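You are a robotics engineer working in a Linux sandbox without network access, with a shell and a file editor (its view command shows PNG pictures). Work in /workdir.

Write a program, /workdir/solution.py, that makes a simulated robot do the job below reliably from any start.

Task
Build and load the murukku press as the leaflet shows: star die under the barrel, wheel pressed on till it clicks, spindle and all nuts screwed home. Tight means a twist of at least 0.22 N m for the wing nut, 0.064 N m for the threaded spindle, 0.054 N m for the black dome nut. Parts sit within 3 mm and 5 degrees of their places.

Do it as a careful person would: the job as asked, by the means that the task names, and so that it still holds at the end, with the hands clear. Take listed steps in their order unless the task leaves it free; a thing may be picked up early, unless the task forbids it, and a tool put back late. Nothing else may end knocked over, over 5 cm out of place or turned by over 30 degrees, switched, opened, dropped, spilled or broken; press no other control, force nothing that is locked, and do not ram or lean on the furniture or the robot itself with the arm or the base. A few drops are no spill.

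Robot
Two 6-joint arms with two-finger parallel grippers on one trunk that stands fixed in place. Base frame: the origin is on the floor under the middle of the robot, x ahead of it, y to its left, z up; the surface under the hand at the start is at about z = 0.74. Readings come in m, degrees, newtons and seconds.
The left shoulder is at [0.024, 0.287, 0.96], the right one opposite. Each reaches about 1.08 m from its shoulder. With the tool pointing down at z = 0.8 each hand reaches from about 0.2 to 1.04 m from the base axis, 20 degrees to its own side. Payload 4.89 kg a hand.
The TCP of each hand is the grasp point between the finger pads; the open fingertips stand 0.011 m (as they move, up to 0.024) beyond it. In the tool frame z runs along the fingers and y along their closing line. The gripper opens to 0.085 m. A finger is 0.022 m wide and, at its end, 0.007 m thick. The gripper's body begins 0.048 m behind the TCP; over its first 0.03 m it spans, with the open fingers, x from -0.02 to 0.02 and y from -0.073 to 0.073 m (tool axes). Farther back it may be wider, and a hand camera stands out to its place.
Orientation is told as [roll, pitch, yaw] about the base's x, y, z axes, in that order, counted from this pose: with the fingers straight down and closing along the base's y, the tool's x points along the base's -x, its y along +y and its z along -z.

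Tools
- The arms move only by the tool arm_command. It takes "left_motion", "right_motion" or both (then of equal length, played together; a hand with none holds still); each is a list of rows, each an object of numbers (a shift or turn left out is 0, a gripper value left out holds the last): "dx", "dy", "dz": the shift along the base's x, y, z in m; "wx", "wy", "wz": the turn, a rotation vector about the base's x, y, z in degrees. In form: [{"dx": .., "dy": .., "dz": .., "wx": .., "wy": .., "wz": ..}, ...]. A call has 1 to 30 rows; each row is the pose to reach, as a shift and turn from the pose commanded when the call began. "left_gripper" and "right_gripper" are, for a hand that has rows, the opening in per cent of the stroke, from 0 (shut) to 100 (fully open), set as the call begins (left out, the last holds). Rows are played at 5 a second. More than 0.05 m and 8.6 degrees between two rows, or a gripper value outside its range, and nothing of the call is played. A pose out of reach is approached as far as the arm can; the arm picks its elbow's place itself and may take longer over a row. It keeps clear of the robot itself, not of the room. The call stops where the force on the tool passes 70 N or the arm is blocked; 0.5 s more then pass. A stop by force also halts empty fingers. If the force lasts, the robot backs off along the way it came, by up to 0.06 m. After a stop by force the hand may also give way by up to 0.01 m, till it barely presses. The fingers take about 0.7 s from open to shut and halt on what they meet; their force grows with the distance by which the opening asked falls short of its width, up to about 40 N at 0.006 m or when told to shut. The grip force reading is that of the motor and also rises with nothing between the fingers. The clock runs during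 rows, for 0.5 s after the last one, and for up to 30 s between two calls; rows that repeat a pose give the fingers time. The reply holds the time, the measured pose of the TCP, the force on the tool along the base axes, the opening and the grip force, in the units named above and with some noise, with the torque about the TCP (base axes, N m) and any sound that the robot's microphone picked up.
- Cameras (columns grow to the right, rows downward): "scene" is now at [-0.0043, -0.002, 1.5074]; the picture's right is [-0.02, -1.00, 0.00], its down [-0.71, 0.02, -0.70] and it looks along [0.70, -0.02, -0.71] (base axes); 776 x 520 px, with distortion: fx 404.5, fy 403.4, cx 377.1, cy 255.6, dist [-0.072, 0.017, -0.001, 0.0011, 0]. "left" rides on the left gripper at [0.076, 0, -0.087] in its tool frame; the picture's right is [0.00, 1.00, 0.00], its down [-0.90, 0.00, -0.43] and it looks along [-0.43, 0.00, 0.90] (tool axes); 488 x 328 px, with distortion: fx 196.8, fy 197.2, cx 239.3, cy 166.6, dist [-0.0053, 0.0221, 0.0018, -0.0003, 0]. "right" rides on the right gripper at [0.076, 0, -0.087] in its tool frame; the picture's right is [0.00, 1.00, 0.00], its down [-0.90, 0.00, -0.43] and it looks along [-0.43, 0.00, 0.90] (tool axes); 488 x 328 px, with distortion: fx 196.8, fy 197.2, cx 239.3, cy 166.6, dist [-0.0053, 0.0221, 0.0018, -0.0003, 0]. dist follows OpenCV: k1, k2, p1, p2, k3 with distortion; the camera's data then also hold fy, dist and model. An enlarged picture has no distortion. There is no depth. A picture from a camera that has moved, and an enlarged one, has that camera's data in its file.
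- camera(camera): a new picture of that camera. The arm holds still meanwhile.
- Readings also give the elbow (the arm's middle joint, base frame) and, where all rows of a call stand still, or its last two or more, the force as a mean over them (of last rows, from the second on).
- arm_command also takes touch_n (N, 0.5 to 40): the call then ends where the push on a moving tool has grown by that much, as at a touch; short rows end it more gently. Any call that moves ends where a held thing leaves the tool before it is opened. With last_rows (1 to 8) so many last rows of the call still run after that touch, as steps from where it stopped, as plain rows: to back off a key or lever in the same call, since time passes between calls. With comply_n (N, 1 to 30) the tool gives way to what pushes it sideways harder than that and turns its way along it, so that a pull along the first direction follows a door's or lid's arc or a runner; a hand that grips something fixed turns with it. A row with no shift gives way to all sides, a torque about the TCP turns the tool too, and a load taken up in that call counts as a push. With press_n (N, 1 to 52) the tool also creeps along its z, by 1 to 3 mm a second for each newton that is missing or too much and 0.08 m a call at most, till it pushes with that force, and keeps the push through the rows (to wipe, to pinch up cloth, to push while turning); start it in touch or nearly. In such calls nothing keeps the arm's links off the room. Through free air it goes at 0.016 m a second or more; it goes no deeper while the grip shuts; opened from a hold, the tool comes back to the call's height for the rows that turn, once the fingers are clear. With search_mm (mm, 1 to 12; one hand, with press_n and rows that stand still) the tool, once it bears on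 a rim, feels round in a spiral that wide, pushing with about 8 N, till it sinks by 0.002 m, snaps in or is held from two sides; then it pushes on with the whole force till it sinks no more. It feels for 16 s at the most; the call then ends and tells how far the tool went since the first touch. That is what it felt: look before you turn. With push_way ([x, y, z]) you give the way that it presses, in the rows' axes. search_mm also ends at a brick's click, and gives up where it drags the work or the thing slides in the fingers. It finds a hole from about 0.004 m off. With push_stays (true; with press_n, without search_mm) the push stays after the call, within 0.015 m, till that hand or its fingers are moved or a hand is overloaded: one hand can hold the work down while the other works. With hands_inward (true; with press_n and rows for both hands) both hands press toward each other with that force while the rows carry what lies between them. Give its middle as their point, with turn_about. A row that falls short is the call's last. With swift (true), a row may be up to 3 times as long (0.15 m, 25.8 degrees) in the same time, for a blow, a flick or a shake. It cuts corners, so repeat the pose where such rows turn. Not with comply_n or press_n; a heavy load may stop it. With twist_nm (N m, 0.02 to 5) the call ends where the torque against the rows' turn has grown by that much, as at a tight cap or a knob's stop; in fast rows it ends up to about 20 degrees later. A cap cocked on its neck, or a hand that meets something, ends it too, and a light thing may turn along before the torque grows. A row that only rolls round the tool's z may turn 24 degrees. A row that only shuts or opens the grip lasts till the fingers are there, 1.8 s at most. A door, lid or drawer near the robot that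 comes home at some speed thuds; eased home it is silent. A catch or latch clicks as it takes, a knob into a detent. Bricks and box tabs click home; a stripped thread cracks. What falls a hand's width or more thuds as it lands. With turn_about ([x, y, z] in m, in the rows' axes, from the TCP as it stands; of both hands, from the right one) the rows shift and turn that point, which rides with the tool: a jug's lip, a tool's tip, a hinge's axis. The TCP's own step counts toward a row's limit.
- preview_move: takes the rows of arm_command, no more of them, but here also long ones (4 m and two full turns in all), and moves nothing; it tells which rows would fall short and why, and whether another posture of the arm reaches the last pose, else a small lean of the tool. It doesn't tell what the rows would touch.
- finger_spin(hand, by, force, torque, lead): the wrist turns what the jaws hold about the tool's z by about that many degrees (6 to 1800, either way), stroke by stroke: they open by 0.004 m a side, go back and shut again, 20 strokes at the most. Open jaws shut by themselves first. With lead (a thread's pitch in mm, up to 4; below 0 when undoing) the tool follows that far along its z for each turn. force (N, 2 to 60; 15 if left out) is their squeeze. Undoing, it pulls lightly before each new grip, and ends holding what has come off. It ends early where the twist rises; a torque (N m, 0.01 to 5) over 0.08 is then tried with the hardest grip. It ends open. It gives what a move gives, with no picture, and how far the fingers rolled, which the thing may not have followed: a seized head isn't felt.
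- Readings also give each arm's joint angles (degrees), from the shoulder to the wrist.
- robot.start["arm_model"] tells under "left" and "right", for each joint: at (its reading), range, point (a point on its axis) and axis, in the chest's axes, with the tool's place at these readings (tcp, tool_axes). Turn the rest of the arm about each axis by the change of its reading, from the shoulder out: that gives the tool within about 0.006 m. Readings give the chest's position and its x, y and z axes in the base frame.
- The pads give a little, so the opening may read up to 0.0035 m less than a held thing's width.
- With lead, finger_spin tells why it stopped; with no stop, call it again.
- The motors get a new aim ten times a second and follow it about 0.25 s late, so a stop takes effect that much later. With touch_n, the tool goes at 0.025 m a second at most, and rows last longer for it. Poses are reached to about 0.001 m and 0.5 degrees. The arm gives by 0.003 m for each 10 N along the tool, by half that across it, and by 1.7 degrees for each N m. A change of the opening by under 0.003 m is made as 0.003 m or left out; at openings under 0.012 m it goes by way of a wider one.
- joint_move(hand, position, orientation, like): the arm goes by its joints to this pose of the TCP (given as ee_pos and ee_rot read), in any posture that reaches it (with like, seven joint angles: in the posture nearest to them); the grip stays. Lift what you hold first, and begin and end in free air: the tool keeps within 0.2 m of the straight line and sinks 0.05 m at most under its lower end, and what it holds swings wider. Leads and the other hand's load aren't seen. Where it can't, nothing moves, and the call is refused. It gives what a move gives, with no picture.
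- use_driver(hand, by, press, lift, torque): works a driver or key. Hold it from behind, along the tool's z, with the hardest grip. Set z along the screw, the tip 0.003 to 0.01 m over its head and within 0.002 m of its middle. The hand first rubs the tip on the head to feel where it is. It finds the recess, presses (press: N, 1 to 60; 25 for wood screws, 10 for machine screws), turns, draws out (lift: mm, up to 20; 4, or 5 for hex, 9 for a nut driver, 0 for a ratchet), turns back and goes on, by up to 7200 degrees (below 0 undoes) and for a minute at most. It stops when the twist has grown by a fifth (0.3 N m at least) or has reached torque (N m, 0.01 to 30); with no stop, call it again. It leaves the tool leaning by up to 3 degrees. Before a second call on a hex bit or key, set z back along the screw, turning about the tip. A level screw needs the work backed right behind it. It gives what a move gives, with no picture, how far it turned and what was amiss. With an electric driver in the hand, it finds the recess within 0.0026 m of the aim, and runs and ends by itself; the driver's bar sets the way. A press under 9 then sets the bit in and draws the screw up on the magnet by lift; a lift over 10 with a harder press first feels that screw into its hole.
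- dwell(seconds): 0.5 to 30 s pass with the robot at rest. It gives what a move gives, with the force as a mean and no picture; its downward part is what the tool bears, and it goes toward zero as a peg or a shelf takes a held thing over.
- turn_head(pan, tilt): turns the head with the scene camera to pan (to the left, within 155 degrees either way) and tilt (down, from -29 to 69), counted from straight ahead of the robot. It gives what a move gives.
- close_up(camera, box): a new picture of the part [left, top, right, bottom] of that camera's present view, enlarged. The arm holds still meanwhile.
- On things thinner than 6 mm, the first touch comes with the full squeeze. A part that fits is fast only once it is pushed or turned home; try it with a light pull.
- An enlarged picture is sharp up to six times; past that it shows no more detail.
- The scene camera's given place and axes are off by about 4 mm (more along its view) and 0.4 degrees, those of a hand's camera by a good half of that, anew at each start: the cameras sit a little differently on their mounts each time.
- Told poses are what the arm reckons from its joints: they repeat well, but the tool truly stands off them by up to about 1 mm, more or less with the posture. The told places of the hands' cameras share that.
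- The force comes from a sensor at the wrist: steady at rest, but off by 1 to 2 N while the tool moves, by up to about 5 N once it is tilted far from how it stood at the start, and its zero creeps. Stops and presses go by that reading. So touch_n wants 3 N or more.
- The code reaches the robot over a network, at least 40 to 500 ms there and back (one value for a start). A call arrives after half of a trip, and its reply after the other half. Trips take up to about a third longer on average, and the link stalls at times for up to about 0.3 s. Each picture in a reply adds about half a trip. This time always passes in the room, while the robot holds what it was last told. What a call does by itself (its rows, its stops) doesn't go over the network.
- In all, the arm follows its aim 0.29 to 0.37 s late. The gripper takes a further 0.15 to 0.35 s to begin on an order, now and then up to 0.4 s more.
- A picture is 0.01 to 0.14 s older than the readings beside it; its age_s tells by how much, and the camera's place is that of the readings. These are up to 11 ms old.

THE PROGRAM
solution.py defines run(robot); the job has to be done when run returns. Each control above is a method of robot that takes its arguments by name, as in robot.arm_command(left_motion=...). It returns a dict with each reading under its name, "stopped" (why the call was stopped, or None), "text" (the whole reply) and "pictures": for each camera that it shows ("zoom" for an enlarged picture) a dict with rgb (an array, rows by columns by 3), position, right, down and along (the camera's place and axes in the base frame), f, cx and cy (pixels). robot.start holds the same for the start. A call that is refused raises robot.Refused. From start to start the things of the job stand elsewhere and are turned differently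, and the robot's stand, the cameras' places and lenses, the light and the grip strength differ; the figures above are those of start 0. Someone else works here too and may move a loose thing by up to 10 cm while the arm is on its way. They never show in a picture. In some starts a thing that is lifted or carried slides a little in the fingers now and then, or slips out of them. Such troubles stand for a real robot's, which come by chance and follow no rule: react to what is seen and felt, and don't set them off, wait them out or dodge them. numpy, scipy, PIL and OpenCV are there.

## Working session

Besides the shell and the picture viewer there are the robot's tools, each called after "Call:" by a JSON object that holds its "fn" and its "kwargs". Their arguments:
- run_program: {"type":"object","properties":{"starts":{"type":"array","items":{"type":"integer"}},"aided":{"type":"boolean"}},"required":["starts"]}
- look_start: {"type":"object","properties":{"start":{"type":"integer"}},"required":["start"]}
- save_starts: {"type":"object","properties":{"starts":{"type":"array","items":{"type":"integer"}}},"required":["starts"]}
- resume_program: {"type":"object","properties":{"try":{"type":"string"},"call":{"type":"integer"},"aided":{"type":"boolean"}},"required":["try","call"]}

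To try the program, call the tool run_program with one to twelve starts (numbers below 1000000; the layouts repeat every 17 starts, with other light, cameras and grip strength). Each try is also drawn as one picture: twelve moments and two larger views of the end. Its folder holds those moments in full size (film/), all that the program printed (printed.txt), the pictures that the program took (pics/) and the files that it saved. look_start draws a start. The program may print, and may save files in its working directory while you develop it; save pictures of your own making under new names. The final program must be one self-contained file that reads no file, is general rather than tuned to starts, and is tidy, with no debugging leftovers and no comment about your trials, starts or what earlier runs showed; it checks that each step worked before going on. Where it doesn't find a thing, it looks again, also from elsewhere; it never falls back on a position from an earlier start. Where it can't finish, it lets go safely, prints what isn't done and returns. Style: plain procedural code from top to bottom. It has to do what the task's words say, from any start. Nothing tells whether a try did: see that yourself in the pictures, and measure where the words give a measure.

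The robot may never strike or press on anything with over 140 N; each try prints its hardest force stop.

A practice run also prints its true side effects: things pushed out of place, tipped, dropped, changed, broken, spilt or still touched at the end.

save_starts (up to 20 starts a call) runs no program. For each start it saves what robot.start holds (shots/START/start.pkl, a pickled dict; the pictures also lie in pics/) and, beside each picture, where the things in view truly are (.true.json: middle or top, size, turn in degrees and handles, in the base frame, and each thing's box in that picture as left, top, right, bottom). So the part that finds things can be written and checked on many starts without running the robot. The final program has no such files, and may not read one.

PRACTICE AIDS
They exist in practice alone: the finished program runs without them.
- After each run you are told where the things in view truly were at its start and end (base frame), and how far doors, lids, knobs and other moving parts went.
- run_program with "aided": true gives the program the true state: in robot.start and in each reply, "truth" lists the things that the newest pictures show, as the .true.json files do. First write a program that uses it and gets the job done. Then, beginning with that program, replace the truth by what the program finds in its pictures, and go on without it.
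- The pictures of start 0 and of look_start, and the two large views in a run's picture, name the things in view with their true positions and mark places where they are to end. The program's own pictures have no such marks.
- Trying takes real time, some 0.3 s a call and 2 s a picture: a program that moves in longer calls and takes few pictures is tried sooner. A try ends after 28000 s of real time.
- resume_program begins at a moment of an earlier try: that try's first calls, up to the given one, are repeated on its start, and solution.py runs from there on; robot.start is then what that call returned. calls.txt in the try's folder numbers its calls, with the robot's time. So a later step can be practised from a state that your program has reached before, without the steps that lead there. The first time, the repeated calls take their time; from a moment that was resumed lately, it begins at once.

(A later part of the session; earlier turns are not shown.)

View /workdir/v/m.png

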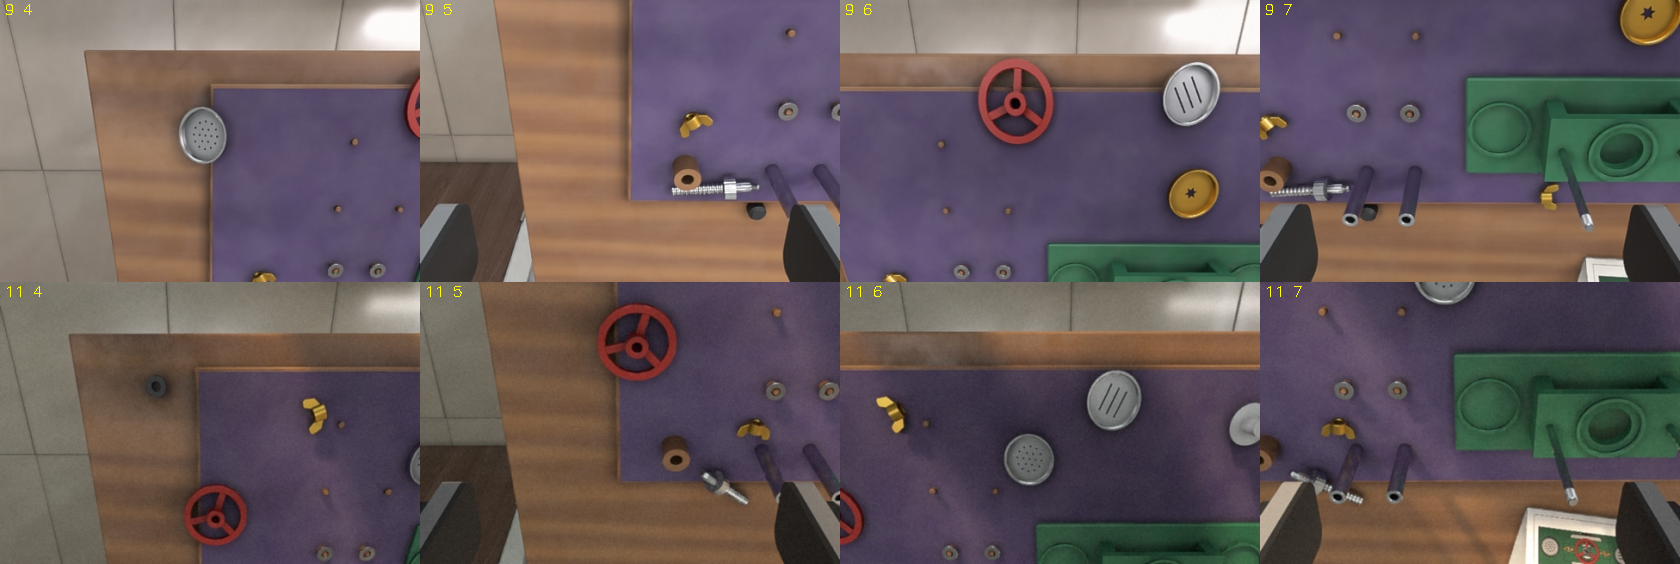

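```bash
cd /workdir && ls && wc -l src/*.py && cat src/a_geom.py src/b_shapes.py src/c_parts.py
```

```text
dev
pics
runs
shots
solution.py
src
start0
v
  118 src/a_geom.py
  118 src/b_shapes.py
  100 src/c_parts.py
  169 src/d_fit.py
  162 src/e_find.py
  161 src/f_move.py
  222 src/g_look.py
  225 src/h_handle.py
   69 src/i_screw.py
  124 src/j_job.py
 1468 total
import itertools
from types import SimpleNamespace

import cv2
import numpy as np
from numpy.linalg import inv as inverse
from scipy.spatial import cKDTree
from scipy.spatial.transform import Rotation

# ---------------------------------------------------------------- frames

MM = 0.001
X, Y, Z = np.eye(3)
HANDS = ("left", "right")
DOWN = np.diag([-1.0, 1.0, -1.0, 1.0])
MIRROR = np.diag([1.0, -1.0, 1.0, 1.0])


def shift(x=0.0, y=0.0, z=0.0):
    T = np.eye(4)
    T[:3, 3] = x, y, z
    return T


def turn(axis, degrees=1.0):
    T = np.eye(4)
    T[:3, :3] = cv2.Rodrigues(np.radians(degrees) * np.asarray(axis, float))[0]
    return T


def apply(T, points):
    return np.asarray(points) @ T[:3, :3].T + T[:3, 3]


def unit(v):
    return v / np.maximum(np.linalg.norm(v, axis=-1, keepdims=True), 1e-12)


def angle(a, b):
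    return np.degrees(np.arctan2(np.linalg.norm(np.cross(a, b)), np.dot(a, b)))


def heading(v):
    return np.degrees(np.arctan2(v[1], v[0]))


def wrap(degrees, period=360):
    return (degrees + period / 2) % period - period / 2


def turn_between(A, B):
    """The rotation vector, in degrees, that turns frame A into frame B."""
    return Rotation.from_matrix(B[:3, :3] @ A[:3, :3].T).as_rotvec(degrees=True)


def turned_about(T, point, axis, degrees=1.0):
    return shift(*point) @ turn(axis, degrees) @ shift(*-np.asarray(point)) @ T


def moved_to(T, point):
    return shift(*(np.asarray(point) - T[:3, 3])) @ T


def aligned(T, old, new):
    """T, turned about its origin by the least turn that takes direction old to new."""
    axis = np.cross(old, new)
    if np.linalg.norm(axis) < 1e-9:
        axis = np.cross(old, [0.6, 0.48, 0.64])
    return turned_about(T, T[:3, 3], unit(axis), angle(old, new))


# ---------------------------------------------------------------- arms

SHOULDER = np.array([0.06, -0.42, 0.96])
UPPER_ARM, FOREARM, WRIST_SIDE, WRIST_AHEAD, TOOL_LENGTH = 0.425, 0.392, 0.134, 0.1, 0.242
JOINT_LOW = np.array([-100, -60, 9, -30, 15, -171])
JOINT_HIGH = np.array([100, 108, 158, 240, 165, 171])


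def sided(hand, T):
    """The left arm is the right one's mirror image."""
    return MIRROR @ T @ MIRROR if hand == "left" else T


def arm_frames(hand, q):
    """Frames at shoulder, elbow, first wrist joint, wrist centre and TCP."""
    shoulder = shift(*SHOULDER) @ turn(Z, q[0]) @ turn(Y, q[1])
    elbow = shoulder @ shift(z=UPPER_ARM) @ turn(Y, q[2])
    wrist = elbow @ shift(z=FOREARM) @ turn(Y, -q[3])
    centre = wrist @ shift(WRIST_AHEAD, WRIST_SIDE) @ turn(X, 90 - q[4])
    tcp = centre @ turn(Z, -q[5]) @ DOWN @ shift(z=TOOL_LENGTH)
    return [sided(hand, T) for T in (shoulder, elbow, wrist, centre, tcp)]


def joints_for(hand, tool, leeway=0):
    """Joint angles for a tool pose with the elbow up, or None if it is out of reach."""
    T = sided(hand, tool)
    w = T[:3, 3] - TOOL_LENGTH * T[:3, 2] - SHOULDER
    radius = np.hypot(w[0], w[1])
    if radius < 0.25:
        return None
    q1 = heading(w) - np.degrees(np.arcsin(WRIST_SIDE / radius))
    plane = turn(Z, -q1)[:3, :3]
    w, R = plane @ w, plane @ T[:3, :3]
    pitch = np.arctan2(-R[0, 2], -R[2, 2])
    ahead, up = w[0] - WRIST_AHEAD * np.cos(pitch), w[2] + WRIST_AHEAD * np.sin(pitch)
    cosine = (ahead ** 2 + up ** 2 - UPPER_ARM ** 2 - FOREARM ** 2) / (2 * UPPER_ARM * FOREARM)
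    if abs(cosine) > 1:
        return None
    q3 = np.arccos(cosine)
    q2 = np.arctan2(ahead, up) - np.arctan2(FOREARM * np.sin(q3), UPPER_ARM + FOREARM * cosine)
    rest = turn(Y, -np.degrees(pitch))[:3, :3] @ R @ DOWN[:3, :3]
    q5 = np.pi / 2 - np.arctan2(-rest[1, 2], rest[2, 2])
    q6 = np.arctan2(rest[0, 1], rest[0, 0])
    q = np.r_[q1, np.degrees([q2, q3, q2 + q3 - pitch, q5, q6])]
    return q if np.all(q > JOINT_LOW - leeway) and np.all(q < JOINT_HIGH + leeway) else None


# ---------------------------------------------------------------- shapes (given in mm)

def circle(radius, z, count, x=0.0, y=0.0):
    a = np.linspace(0, 2 * np.pi, count, endpoint=False)
    return np.c_[x + radius * np.cos(a), y + radius * np.sin(a), np.full(count, z)]


def ring(inner, outer, low, high, x=0.0, y=0.0, top=None):
    """A tube along z; top is its outer radius at the upper end if it tapers."""
    top = outer if top is None else top
    rims = {(outer, low), (top, high), (inner, low), (inner, high)}
    return {"ring": MM * np.array([x, y, inner, outer, top, low, high]),
            "circles": [MM * np.array([x, y, r, z]) for r, z in sorted(rims) if r > 0], "lines": [], "bore": MM * inner,
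            "loops": [MM * circle(r, z, 12 + 2 * int(outer), x, y) for r, z in ((outer, low), (top, high))]}


def prism(outline, low, high, pose=np.eye(4), corners=True):
    """A convex outline, counter-clockwise, raised from low to high."""
    under, over = (MM * np.c_[outline, np.full(len(outline), z)] for z in (low, high))
    normals = np.r_[unit(np.cross(np.roll(under, -1, 0) - under, Z)), [-Z, Z]] @ pose[:3, :3].T
    under, over = apply(pose, under), apply(pose, over)
    lines = [(loop[i - 1], loop[i]) for loop in (under, over) for i in range(len(loop))]
    return {"normals": normals, "offsets": np.sum(normals * np.r_[under, under[:1], over[:1]], 1),
            "circles": [], "lines": lines + (list(zip(under, over)) if corners else []), "bore": 0,
            "loops": [under, over]}


def box(x0, x1, y0, y1, z0, z1, pose=np.eye(4)):
    return prism([(x0, y0), (x1, y0), (x1, y1), (x0, y1)], z0, z1, pose)


def rounded(x, y, radius):
    """The outline of a rectangle with round corners."""
    arcs = np.radians([90 * corner + a for corner in range(4) for a in (0, 30, 60, 90)])
    signs = np.repeat([(1, 1), (-1, 1), (-1, -1), (1, -1)], 4, 0)
    return signs * (x - radius, y - radius) + radius * np.c_[np.cos(arcs), np.sin(arcs)]


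def unseen(solid):
    """The solid as an obstacle only, with no edges to look for."""
    return {key: value for key, value in solid.items() if key != "ring"} | {"circles": [], "lines": []}


def marks(circles=(), lines=()):
    """Edges on a face: circles as (x, y, radius, z), lines as pairs of points."""
    return {"circles": [MM * np.array(c) for c in circles], "lines": [MM * np.array(ends) for ends in lines]}


def between(a, b, step):
    """Points from a to b; both may be lists of points."""
    return np.linspace(a, b, int(np.max(np.linalg.norm(b - a, axis=-1)) / step) + 2)


def surface(shape, step):
    """Points all over the outside of the shape."""
    points = []
    for solid in shape:
        if "loops" in solid:
            loops = np.array(solid["loops"])
            sides = [between(loops[:, i - 1], loops[:, i], step)[1:] for i in range(loops.shape[1])]
            under, over = np.concatenate(sides).swapaxes(0, 1)
            points += [between(under, over, step)] + [
                between(loop, loop.mean(0) + solid["bore"] * unit(loop - loop.mean(0)), step) for loop in (under, over)]
    points = np.concatenate([patch.reshape(-1, 3) for patch in points])
    return points[np.unique(np.round(points / (0.8 * step)), axis=0, return_index=True)[1]]


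def hidden(shape, points, eye):
    """Which of the points the shape hides from the eye."""
    ray = eye - points
    ray[np.abs(ray) < 1e-9] = 1e-9
    out = np.zeros(len(points), bool)
    skin = 0.15 * MM
    for solid in shape:
        if "ring" in solid:
            x, y, inner, outer, top, low, high = solid["ring"]
            ends = (np.array([[low + skin], [high - skin]]) - points[:, 2]) / ray[:, 2]
            flat = points[:, :2] - (x, y)
            a, b, c = np.sum(ray[:, :2] ** 2, 1), np.sum(flat * ray[:, :2], 1), np.sum(flat ** 2, 1)
            wall, bore = (np.sqrt(np.maximum(b * b - a * (c - r * r), 0))
                          for r in (min(outer, top) - skin, inner + skin))
            enter = np.maximum(np.maximum(ends.min(0), (-b - wall) / a), 0)
            leave = np.minimum(ends.max(0), (-b + wall) / a)
            out |= (enter < leave) & ~((inner > 0) & (enter >= (-b - bore) / a) & (leave <= (-b + bore) / a))
        elif "normals" in solid:
            slope = ray @ solid["normals"].T + 1e-12
            cross = (solid["offsets"] - skin - points @ solid["normals"].T) / slope
            enter = np.maximum(np.where(slope < 0, cross, 0).max(1), 0)
            out |= enter < np.where(slope > 0, cross, 1).min(1)
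    return out


def limbs(solid, eye):
    """The two straight outlines of a ring as the eye sees it."""
    x, y, _, outer, top, low, high = solid["ring"]
    to_eye = eye - (x, y, low)
    facing = (outer + (top - outer) * to_eye[2] / (high - low)) / max(np.hypot(*to_eye[:2]), 1e-9)
    angles = np.arctan2(to_eye[1], to_eye[0]) + np.arccos(np.clip(facing, -1, 1)) * np.array([-1, 1])
    return [[(x + r * np.cos(a), y + r * np.sin(a), z) for r, z in ((outer, low), (top, high))]
            for a in angles if abs(facing) < 0.95]


def edge_points(shape, eye, step):
    """Points and directions along the edges and outlines of the shape that the eye sees."""
    points, ways = [], []
    for solid in shape:
        for x, y, radius, z in solid["circles"]:
            points.append(circle(radius, z, int(2 * np.pi * radius / step) + 1, x, y))
            ways.append(np.cross(Z, points[-1] - (x, y, z)) / radius)
        for a, b in np.array(solid["lines"] + (limbs(solid, eye) if "ring" in solid else [])):
            count = int(np.linalg.norm(b - a) / step + 0.6)
            points.append(a + np.outer((np.arange(count) + 0.5) / max(count, 1), b - a))
            ways.append(np.tile(unit(b - a), (count, 1)))
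    points, ways = np.concatenate(points), np.concatenate(ways)
    seen = ~hidden(shape, points, eye)
    return points[seen], ways[seen]


# ---------------------------------------------------------------- the kit (mm; origin under the base's middle)

SIDES = (1, -1)
STUD_Y, SIDE_RING_Y, PLATE_TOP, DECK_TOP, STUD_TOP = 58, 115.5, 7.9, 52, 160.2
BASE = [box(-55.3, 55.3, -150.7, 150.7, 0, PLATE_TOP), box(-36, 36, -72, 72, 41.5, DECK_TOP),
        box(-36, 36, 54, 72, PLATE_TOP, 41.5), box(-36, 36, -72, -54, PLATE_TOP, 41.5),
        box(50.4, 56.4, -39.5, 39.5, PLATE_TOP, 18.8), ring(29.65, 33, DECK_TOP, 55.7),
        marks([(0, 0, 20.6, DECK_TOP)]),
        *[ring(29, 32.8, PLATE_TOP, 11, y=side * SIDE_RING_Y) for side in SIDES],
        *[ring(0, 3.8, DECK_TOP, STUD_TOP, y=side * STUD_Y) for side in SIDES]]

BOARD_LOW, BOARD_HIGH, BOARD_THICKNESS = MM * np.array([-228, -427]), MM * np.array([105, 427]), 12 * MM
AREA_LOW, AREA_HIGH = MM * np.array([-250, -540]), MM * np.array([260, 540])
TABLE_HEIGHT = 0.74
TUBE_TOP, TUBE_AT = 29, (60, -365)
TUBE = [ring(6.3, 13, 0, TUBE_TOP)]
HOLDERS = [ring(6.3, 13, 0, TUBE_TOP, *TUBE_AT),
           *[ring(0, 3, 0, 8, x, y) for x, y in ((-104, -198), (-104, -272), (-180, -268))],
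           *[ring(0, 6, 0, 10, -20, y) for y in (-210, -265)], *[ring(0, 3, 0, 20, 60, y) for y in (-210, -265)],
           *[box(-62, -18, y - 4, y + 4, 0, 10) for y in (257, 333)]]
LEAFLET = [box(0, 1, -214, 214, 0, 306)]

DIE = [ring(25.7, 27.95, 1.3, 12), ring(0, 25, 1.3, 3)]
WING = [(7.5, 2.6), (15.9, 7.1), (18.25, 16.6), (17.1, 18.9), (12.8, 19.7), (10.6, 18.9), (7, 12)]
PAN_RIM = np.c_[rounded(49.7, 51.6, 9), np.full(16, 12.6)]


def kind(shape, colour, grips, count=1, spin=0, rests=(0, 90, 180), homes=(), fill=0.9, ridged=False, give=0):
    """A kind of part, standing on its origin as it does in the press.

    A grip is (point between the pads, width, how far the fingertips reach past it, closing directions).
    spin is the turn after which the part looks the same (0: round), rests are the tilts it can lie at,
    and homes the places of its holders on the board."""
    cloud = surface(shape, 2 * MM)
    return SimpleNamespace(shape=shape, colour=colour, grips=grips, count=count, spin=spin, rests=rests,
                           homes=homes, fill=fill, ridged=ridged, give=give * MM, cloud=cloud, sparse=surface(shape, 4 * MM),
                           middle=(cloud.min(0) + cloud.max(0)) / 2, radius=np.ptp(cloud, axis=0).max() / 2)


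ALL_ROUND = range(0, 360, 15)
KINDS = {
    "catch pan": kind([marks(lines=list(zip(PAN_RIM, np.roll(PAN_RIM, 1, 0)))), box(-58, -50.2, -16, 16, 9.6, 30),
                       unseen(prism(rounded(49, 51, 9), 0, 12))], "steel",
                      [((-54, 0, 23), 8, 7.5, (90, 270))], spin=360, rests=(0,)),
    "steel die": kind(DIE, "steel", [((0, 0, 9), 56, 4, ALL_ROUND)], count=2, rests=(0,)),
    "star die": kind(DIE, "brass", [((0, 0, 9), 56, 4, ALL_ROUND)], rests=(0,), fill=0.7),
    "barrel": kind([ring(22.2, 24.55, 1.2, 62)], "brass", [((0, 0, z), 49, 10, ALL_ROUND) for z in (50, 36)],
                   rests=(0, 90), fill=0.6),
    "dough": kind([ring(0, 17.4, 0, 2.8, top=19.5), ring(0, 19.5, 2.8, 33.2), ring(0, 19.5, 33.2, 36, top=17.4)],
                  "dough", [((0, 0, 26), 39, 7, ALL_ROUND)], rests=(0, 90), fill=0.75, give=6.5),
    "piston": kind([ring(0, 21.2, 1.5, 10), ring(0, 9, 10, 36)], "steel", [((0, 0, 31), 18, 4.5, ALL_ROUND)],
                   rests=(0, 115, 180)),
    "sleeve": kind([ring(4.5, 7.95, 0.8, 84)], "steel", [((0, 0, z), 16, 9, ALL_ROUND) for z in (72, 52)], count=2,
                   rests=(0, 90), homes=[(60, -210, 0), (60, -265, 0)], fill=0.5),
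    "bridge": kind([box(-15, 15, -72.8, 72.8, 0, 12), ring(6.1, 13.5, 12, 22),
                    marks([(0, side * STUD_Y, 4.3, 12) for side in SIDES])], "green",
                   [((0, 0, 7), 30, 5, (90, 270)), ((0, 0, 18), 27, 4, ALL_ROUND)], spin=180, rests=(0,),
                   homes=[(-40, 295, 10)]),
    "washer": kind([ring(4.8, 9.95, 0.4, 2.4)], "steel", [((0, 0, 1.2), 20, 3, ALL_ROUND)], count=2, rests=(0,),
                   homes=[(-20, -210, 10), (-20, -265, 10)]),
    "wing nut": kind([ring(4.4, 8.3, 0, 12), *[prism(WING, -1.7, 1.7, turn(Z, a) @ turn(X, 90), False)
                                               for a in (0, 180)]], "brass",
                     [((0, 0, 6), 16.5, 3.5, (0, 180)), ((0, 0, 15.5), 36.5, 4.5, (90, 270))], count=2, spin=180,
                     fill=0.55),
    "spindle": kind([ring(0, 4.3, 1.2, 59), ring(0, 12.4, 59, 71.5), ring(0, 4.2, 71.5, 89), ring(0, 2.5, 89, 97)],
                    "steel", [((0, 0, 65.3), 25.5, 5, ALL_ROUND)], rests=(76, 83, 90, 97, 104), fill=0.75,
                    ridged=True),
    "wheel": kind([ring(30.8, 38.9, 1.3, 8), ring(5.1, 11, 1.3, 18),
                   *[box(10, 32, -4.1, 4.1, 2.4, 7, turn(Z, a)) for a in (0, 120, 240)]], "red",
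                  [((0, 0, 13.5), 22, 3.5, ALL_ROUND)], spin=120, rests=(0, 165), fill=0.55),
    "dome nut": kind([ring(0, 10.9, 0.6, 12.6), ring(0, 10.9, 12.6, 17.1, top=7), marks([(0, 0, 3.3, 0.6)])], "black",
                     [((0, 0, 7.5), 22, 4.5, ALL_ROUND)], fill=0.45),
}


# ---------------------------------------------------------------- the gripper (mm, tool frame)

STROKE = 85.3 * MM
CAMERA = shift(0.0755, 0, -0.0874) @ turn(Y, -25.48) @ turn(Z, 90)
PAD_EDGES = [marks(lines=[line for s in SIDES for line in (
    ((11, s * 43.85, -26.4), (11, s * 43.85, 5)), ((11, s * 48.94, -26.4), (11, s * 48.94, 5)),
    ((11, s * 43.85, -26.4), (11, s * 48.94, -26.4)), ((-11, s * 42.48, -20.4), (-11, s * 42.48, 5)),
    ((-5, s * 42.48, 11), (5, s * 42.48, 11)), ((10.04, s * 43.85, 8.85), (10.04, s * 48.94, 8.85)))])]
FINGER = [prism(rounded(11, 18.75, 5.5) - (0, 18.75), -6.4, 0, turn(X, 90)), box(-8, 8, 0, 12.5, -45, -6.5),
          box(-14, 14, -2, 33, -62, -44)]
BODY = [box(-20, 20, -76, 76, -95, -48), ring(0, 38, -170, -95), box(-56, -32, -15, 15, -125, -82),
        box(62, 98, -15, 15, -118, -81), box(35, 70, -15, 15, -128, -100)]
FINGER_POINTS = np.r_[surface(FINGER[:2], 3.5 * MM), surface(FINGER[2:], 7 * MM)]
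BODY_POINTS = surface(BODY, 12 * MM)


def fingertip(width):
    """How far the fingertips stand beyond the TCP at this opening."""
    return MM * (np.sqrt(57.15 ** 2 - (width / MM / 2 - 4.9) ** 2) - 31.9)


def finger_frames(width):
    return [turn(Z, a) @ shift(0, width / 2, fingertip(width)) for a in (0, 180)]
```

```bash
cd /workdir && cat src/d_fit.py src/e_find.py
```

```text
# ---------------------------------------------------------------- fitting shapes to pictures

def make_view(picture, lens=np.eye(4), blocks=()):
    """A picture with its camera frame; blocks are (shape, pose) pairs that stand in the way."""
    eye = np.eye(4)
    axes = np.array([picture[k] for k in ("right", "down", "along")]).T
    eye[:3, :3], eye[:3, 3] = Rotation.from_matrix(axes).as_matrix(), picture["position"]
    rgb = np.asarray(picture["rgb"])
    return {"rgb": rgb, "tone": np.log(cv2.GaussianBlur(rgb.astype(np.float32), (0, 0), 0.8) + 20),
            "eye": eye @ lens, "f": picture["f"], "centre": np.array([picture["cx"], picture["cy"]]),
            "blocks": list(blocks)}


def project(view, points):
    local = apply(inverse(view["eye"]), points)
    return view["centre"] + view["f"] * local[..., :2] / np.maximum(local[..., 2:], 1e-3)


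def rays(view, pixels):
    flat = (np.asarray(pixels, float) - view["centre"]) / view["f"]
    return unit(np.concatenate([flat, np.ones_like(flat[..., :1])], -1)) @ view["eye"][:3, :3].T


def at_height(view, pixels, z):
    way = rays(view, pixels)
    return view["eye"][:3, 3] + way * (z - view["eye"][2, 3]) / way[..., 2:]


def sample(image, pixels):
    pixels = pixels.astype(np.float32)
    return cv2.remap(image, pixels[..., 0], pixels[..., 1], cv2.INTER_LINEAR, borderMode=cv2.BORDER_REPLICATE)


def pixel_size(view, point):
    return np.linalg.norm(point - view["eye"][:3, 3]) / view["f"]


def outline_in(view, shape, pose, spacing):
    """The shape's visible edge points (in its own frame), their pixels and the pixels' normals."""
    eye = view["eye"][:3, 3]
    points, ways = edge_points(shape, apply(inverse(pose), eye), spacing * pixel_size(view, pose[:3, 3]))
    world = apply(pose, points)
    pixels = project(view, world)
    along = unit(project(view, apply(pose, points + 1e-4 * ways)) - pixels)
    keep = np.all((pixels > 3) & (pixels < np.array(view["rgb"].shape[1::-1]) - 4), 1)
    for other, place in view["blocks"]:
        keep &= ~hidden(other, apply(inverse(place), world), apply(inverse(place), eye))
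    return points[keep], pixels[keep], along[keep, ::-1] * (1, -1)


def nearest_edges(view, pixels, normals, reach):
    """For each pixel, the distance along its normal to the likeliest edge, and how clear that is."""
    steps = np.arange(-np.ceil(reach) - 2, np.ceil(reach) + 2.1, 0.5)
    line = pixels[:, None] + steps[:, None] * normals[:, None]
    side = normals[:, None, ::-1] * (1, -1)
    tone = sum(sample(view["tone"], line + k * side) for k in (-2, 0, 2)) / 3
    slope = np.linalg.norm(tone[:, 2:] - tone[:, :-2], axis=2)
    before, here, after = slope[:, :-2], slope[:, 1:-1], slope[:, 2:]
    where = steps[2:-2] + 0.25 * (before - after) / np.minimum(before - 2 * here + after, -1e-6)
    clear = here ** 2 / (here ** 2 + 0.06 ** 2) * (here >= before) * (here > after)
    best = np.argmax(clear * np.exp(-np.minimum(0.5 * (where / (0.6 * reach)) ** 2, 30)), 1)
    rows = np.arange(len(pixels))
    return np.clip(where[rows, best], -2 * reach, 2 * reach), clear[rows, best]


def nudge(x):
    """A small shift (mm) and turn (degrees) as a frame."""
    return shift(*MM * x[:3]) @ turn(x[3:6])


def refine(scenes, spread, reaches=(8, 6, 4, 3, 2, 2), spacing=6):
    """Fits the parameters x, expected within spread of zero, so that the (view, shape, pose) triples
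    of scenes(x) lie on the pictures' edges. Gives x and the share of the edges found in each view."""
    spread = np.asarray(spread, float)
    x = np.zeros(len(spread))
    for reach in reaches:
        A, b, shares = np.diag(1 / spread ** 2), -x / spread ** 2, []
        varied = [scenes(x + 0.01 * e) for e in np.eye(len(x))]
        for i, (view, shape, pose) in enumerate(scenes(x)):
            points, pixels, normals = outline_in(view, shape, pose, spacing)
            if len(points) < 8:
                shares.append(0.0)
                continue
            miss, clear = nearest_edges(view, pixels, normals, reach)
            J = np.array([np.sum((project(v[i][0], apply(v[i][2], points)) - pixels) * normals, 1) / 0.01
                          for v in varied]).T
            weight = clear / (1 + (miss / (0.5 * reach)) ** 2) ** 2 * spacing / (6 * reach ** 2)
            A += J.T @ (J * weight[:, None])
            b += J.T @ (weight * miss)
            shares.append(float(np.mean(clear * np.exp(-0.5 * (miss / 1.5) ** 2))))
        x = x + np.linalg.solve(A, b)
    return x, np.array(shares)


def fit_pose(views, shape, guess, spread, frame=None, reaches=(8, 6, 4, 3, 2, 2)):
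    """The shape's pose near the guess; spread is the doubt along and about the axes of the frame
    (given on the shape), else of the room. The shape may swell a little, so that its size in a
    picture doesn't count for too much."""
    points = edge_points(shape, Z, 5 * MM)[0]
    middle, size = points.mean(0), np.ptp(points, axis=0).max()
    at = shift(*apply(guess, middle)) if frame is None else guess @ frame
    rest = inverse(at) @ guess

    def scenes(x):
        swell = shift(*middle) @ np.diag([1 + x[6] * MM / size] * 3 + [1]) @ shift(*-middle)
        return [(view, shape, at @ nudge(x) @ rest @ swell) for view in views]

    return at @ nudge(refine(scenes, [*spread, 0.25], reaches)[0]) @ rest


def edge_field(view, scale):
    """The picture's edges, shrunk by scale, as two channels: cosine and sine of twice their angle."""
    tone = cv2.resize(view["tone"], None, fx=1 / scale, fy=1 / scale, interpolation=cv2.INTER_AREA)
    gx, gy = (cv2.Sobel(tone, cv2.CV_32F, *order, scale=0.25) for order in ((1, 0), (0, 1)))
    xx, yy, xy = np.sum(gx * gx, 2), np.sum(gy * gy, 2), np.sum(gx * gy, 2)
    return cv2.GaussianBlur(np.dstack([xx - yy, 2 * xy]) / (xx + yy + 0.15 ** 2)[..., None], (0, 0), 0.7)


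def best_shifts(views, shape, guesses, offsets, grain):
    """For each guess, the offset at which its edges agree best with the pictures: (score, pose), best first."""
    scores = np.zeros((len(guesses), len(offsets)))
    for view in views:
        scale = max(grain / pixel_size(view, guesses[0][:3, 3]), 1.0)
        span = int(1.3 * np.linalg.norm(offsets, axis=1).max() / grain) + 1
        field = np.pad(edge_field(view, scale), ((span + 1,) * 2, (span + 1,) * 2, (0, 0)))
        windows = np.lib.stride_tricks.sliding_window_view(field, (2 * span + 1,) * 2, (0, 1))
        for score, guess in zip(scores, guesses):
            points, pixels, n = outline_in(view, shape, guess, 2.5 * scale)
            if len(points):
                middle = apply(guess, points.mean(0))
                moves = np.round((project(view, middle + offsets) - project(view, middle)) / scale).astype(int)
                across, down = span + np.clip(moves, -span, span).T
                u, v = ((pixels + 0.5) / scale + 1).astype(int).T
                wanted = np.c_[n[:, 0] ** 2 - n[:, 1] ** 2, 2 * n[:, 0] * n[:, 1]].astype(np.float32)
                score += np.einsum("ij,ijkl->kl", wanted, windows[v, u])[down, across] - 0.15 * len(n)
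    found = [(score.max(), shift(*offsets[score.argmax()]) @ guess) for score, guess in zip(scores, guesses)]
    return sorted(found, key=lambda pair: -pair[0])


def grid(x, y, z, step):
    """Offsets (given in mm) that fill a box round zero."""
    sides = [step * np.arange(-round(half / step), round(half / step) + 1) for half in (x, y, z)]
    return MM * np.array(list(itertools.product(*sides)))


def agreement(views, shape, pose):
    """The length of edge (mm) that the pictures confirm, less a part of what they don't, and its share."""
    found = total = 0.0
    for view in views:
        points, pixels, normals = outline_in(view, shape, pose, 4)
        if len(points):
            miss, clear = nearest_edges(view, pixels, normals, 2)
            length = 4 * pixel_size(view, pose[:3, 3]) / MM
            found += length * np.sum(clear * np.exp(-0.5 * (miss / 1.2) ** 2))
            total += length * len(points)
    return found - 0.4 * total, found / max(total, 1e-9)


def locate(views, shape, guesses, offsets, grain=MM, tries=5, spread=(3, 3, 3, 8, 8, 8), frame=None):
    """The pose, out of the guesses shifted by the offsets and refined, that fits best: (pose, score, share)."""
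    coarse = min(max(2.5 * grain / pixel_size(views[0], guesses[0][:3, 3]), 3), 12)
    reaches = np.geomspace(coarse, 2, 7)
    results = []
    for _, guess in best_shifts(views, shape, guesses, offsets, grain)[:tries]:
        pose = fit_pose(views, shape, guess, spread, frame, reaches)
        results.append((pose, *agreement(views, shape, pose)))
    return max(results, key=lambda result: result[1])


# ---------------------------------------------------------------- finding the parts in pictures

# Colours as log(red / green), log(blue / green) and log(brightness), each relative to the mat's.
COLOURS = {"mat": [(0, 0, 0), (0, 0, -0.35), (0, 0, 0.5)], "wood": [(0.14, -0.57, 0.25), (0.14, -0.55, -0.3)],
           "green": [(-0.66, -0.57, 0.2), (-0.6, -0.55, -0.5)], "red": [(0.8, -0.36, -0.4), (1.1, -0.3, -1.2)],
           "steel": [(-0.15, -0.28, 0.3), (-0.15, -0.28, 1.0)], "black": [(-0.13, -0.22, -0.8), (-0.1, -0.2, -1.5)],
           "brass": [(0.1, -1.1, 0.5), (0.3, -1.05, -0.6), (-0.1, -0.9, 1.1)], "dough": [(0.02, -0.68, 0.85)]}
MAT_HUE = np.array([0.17, 0.25])


def colour_mask(view, colour):
    if "colours" not in view:
        tone = np.log(cv2.GaussianBlur(view["rgb"].astype(np.float32), (0, 0), 1) + 4)
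        hues = np.dstack([tone[..., 0] - tone[..., 1], tone[..., 2] - tone[..., 1], tone[..., 1]])
        mat = np.linalg.norm(hues[..., :2] - MAT_HUE, axis=2) < 0.15
        hues -= np.median(hues[mat], 0) if mat.mean() > 0.05 else np.r_[MAT_HUE, np.median(hues[..., 2]) - 0.25]
        far = [np.min([np.sum(((hues - np.float32(tint)) * np.float32((1.4, 1, 0.3))) ** 2, 2) for tint in tints], 0)
               for tints in COLOURS.values()]
        view["colours"] = np.argmin(far, 0)
    return view["colours"] == list(COLOURS).index(colour)


def in_picture(view, point, border=0.0):
    pixel = project(view, point)
    return bool(np.all(pixel > border) and np.all(pixel < np.array(view["rgb"].shape[1::-1]) - 1 - border))


def covered(view, blocks):
    """The pixels that these (shape, pose) pairs take up."""
    mask = np.zeros(view["rgb"].shape[:2], np.uint8)
    for shape, pose in blocks:
        for solid in shape:
            if "loops" in solid:
                local = apply(inverse(view["eye"]) @ pose, np.concatenate(solid["loops"]))
                if local[:, 2].min() > 0.01:
                    corners = view["centre"] + view["f"] * local[:, :2] / local[:, 2:]
                    cv2.fillConvexPoly(mask, cv2.convexHull(np.round(corners).astype(np.int32)), 1)
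    return mask


def disc(view, point, size):
    across = int(size / pixel_size(view, point)) | 1
    return cv2.getStructuringElement(cv2.MORPH_ELLIPSE, (across, across))


def colour_share(views, part, pose):
    """How much of the part's outline is filled with its colour."""
    masks = [(covered(view, [(part.shape, pose)]) > covered(view, view["blocks"]), colour_mask(view, part.colour))
             for view in views]
    return sum(np.sum(inside & right) for inside, right in masks) / (sum(np.sum(inside) for inside, _ in masks) + 1)


def prepared(views, part, point):
    """Shiny ridges are smoothed over, so that only the outline of a ridged part is left."""
    if not part.ridged:
        return views
    return [view | {"tone": cv2.GaussianBlur(cv2.morphologyEx(view["tone"], cv2.MORPH_CLOSE, disc(view, point, 5 * MM)),
                                             (0, 0), 1)} for view in views]


def on_board(cell, points, border=0.0):
    flat = apply(inverse(cell.base), points)[..., :2]
    return np.all((flat > BOARD_LOW + border) & (flat < BOARD_HIGH - border), -1)


def ground(cell, points):
    return cell.base[2, 3] - BOARD_THICKNESS * ~on_board(cell, points)


def resting(cell, part, point, rotation):
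    """The part, so turned, with its middle over the point and its lowest spot on the ground."""
    pose = shift(*point) @ rotation @ shift(*-part.middle)
    points = apply(pose, part.sparse)
    return shift(z=np.max(ground(cell, points) - points[:, 2])) @ pose


def resting_poses(cell, part, point, step):
    """The ways in which the part may lie at this point: flat, or leaning over the board's edge."""
    outs = [out for out in np.array([X, -X, Y, -Y]) @ cell.base[:3, :3].T
            if on_board(cell, point - part.radius * out) and not on_board(cell, point + 12 * MM * out)]
    poses = []
    for tilt in part.rests:
        for yaw in range(0, 360 if tilt % 180 else part.spin or 1, step):
            rotation = turn(Z, yaw) @ turn(X, tilt)
            poses.append(resting(cell, part, point, rotation))
            for out in outs:
                beyond = next(spot for spot in point + MM * np.outer(range(0, 20, 2), out)
                              if not on_board(cell, spot - 3 * MM * out))
                leaning = [resting(cell, part, beyond, turn(np.cross(Z, out), lean) @ rotation) for lean in range(6, 30, 2)]
                poses.append(min(leaning, key=lambda pose: apply(pose, part.middle)[2]))
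    return poses


def blobs(cell, view, colour):
    """Patches of this colour that nothing known explains: (point, area in square mm)."""
    centre = at_height(view, np.array(view["rgb"].shape[1::-1]) / 2, cell.base[2, 3])
    known = view["blocks"] + scenery(cell)
    mask = colour_mask(view, colour) > cv2.dilate(covered(view, known), disc(view, centre, 9 * MM))
    mask = cv2.morphologyEx(mask.astype(np.uint8), cv2.MORPH_CLOSE, disc(view, centre, 4 * MM))
    flat = apply(inverse(cell.base), at_height(view, np.c_[columns, rows], cell.base[2, 3] + 5 * MM))[:, :2]
    mask[rows, columns] = np.all((flat > AREA_LOW) & (flat < AREA_HIGH), 1)
    mask = cv2.morphologyEx(mask, cv2.MORPH_OPEN, disc(view, centre, 3 * MM))
    _, _, stats, middles = cv2.connectedComponentsWithStats(mask)
    points = at_height(view, middles[1:], cell.base[2, 3] + 10 * MM)
    return [(point, area * (pixel_size(view, point) / MM) ** 2) for point, area in zip(points, stats[1:, 4])]


def scenery(cell, without=None):
    """All that is known to stand on the table, as (shape, pose) pairs."""
    return [(BASE, cell.base), (HOLDERS, cell.base), (LEAFLET, cell.leaflet)] + [
        (KINDS[thing.name].shape, thing.pose) for thing in cell.things if thing is not without]


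def candidates(cell, views, name):
    """Fits of the part at all the unexplained patches of its colour: (quality, pose), best first."""
    part = KINDS[name]
    size = np.prod(np.sort(np.ptp(part.cloud, axis=0))[1:]) / MM ** 2
    patches = sorted((patch for view in views for patch in blobs(cell, view, part.colour)), key=lambda p: -p[1])
    tried, found = [], []
    for point, area in patches:
        seeing = [view for view in views if in_picture(view, point, 5)]
        if area < 0.08 * size or not seeing or any(np.linalg.norm(point - other) < 12 * MM for other in tried):
            continue
        tried.append(point)
        doubt = np.clip(max(0.8 * part.radius / MM, 0.6 * np.sqrt(area)), 14, 36)
        pose, _, share = locate(prepared(seeing, part, point), part.shape, resting_poses(cell, part, point, 15),
                                grid(doubt, doubt, 3, 1.5), 1.3 * MM, 3, (3, 3, 1.5, 6, 6, 6))
        found.append((share * min(colour_share(seeing, part, pose) / part.fill, 1), pose))
    return sorted(found, key=lambda pair: -pair[0])


def middle_of(thing):
    return apply(thing.pose, KINDS[thing.name].middle)


def add_thing(cell, name, pose):
    """Notes a part that was seen, unless a known one is in that place."""
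    thing = SimpleNamespace(name=name, pose=pose, fitted=False)
    if all(np.linalg.norm(middle_of(other) - middle_of(thing)) > 15 * MM for other in cell.things):
        cell.things.append(thing)


def missing(cell, name):
    return KINDS[name].count - sum(thing.name == name for thing in cell.things)


def spot_parts(cell, views):
    """Looks in the pictures for all the parts whose places aren't known: on their holders, then anywhere."""
    for name, part in KINDS.items():
        for home in (cell.base @ shift(*MM * np.array(home)) for home in part.homes):
            seeing = [view for view in views if in_picture(view, apply(home, part.middle), 10)]
            if seeing and missing(cell, name):
                pose, _, share = locate(seeing, part.shape, [home], grid(3, 3, 0, 1), spread=(2, 2, 1, 1, 1, 2))
                if share > 0.45:
                    add_thing(cell, name, pose)
    for name in sorted(KINDS, key=lambda name: -len(KINDS[name].cloud)):
        for quality, pose in candidates(cell, views, name) if missing(cell, name) else ():
            if quality > 0.42 and missing(cell, name):
                add_thing(cell, name, pose)
```

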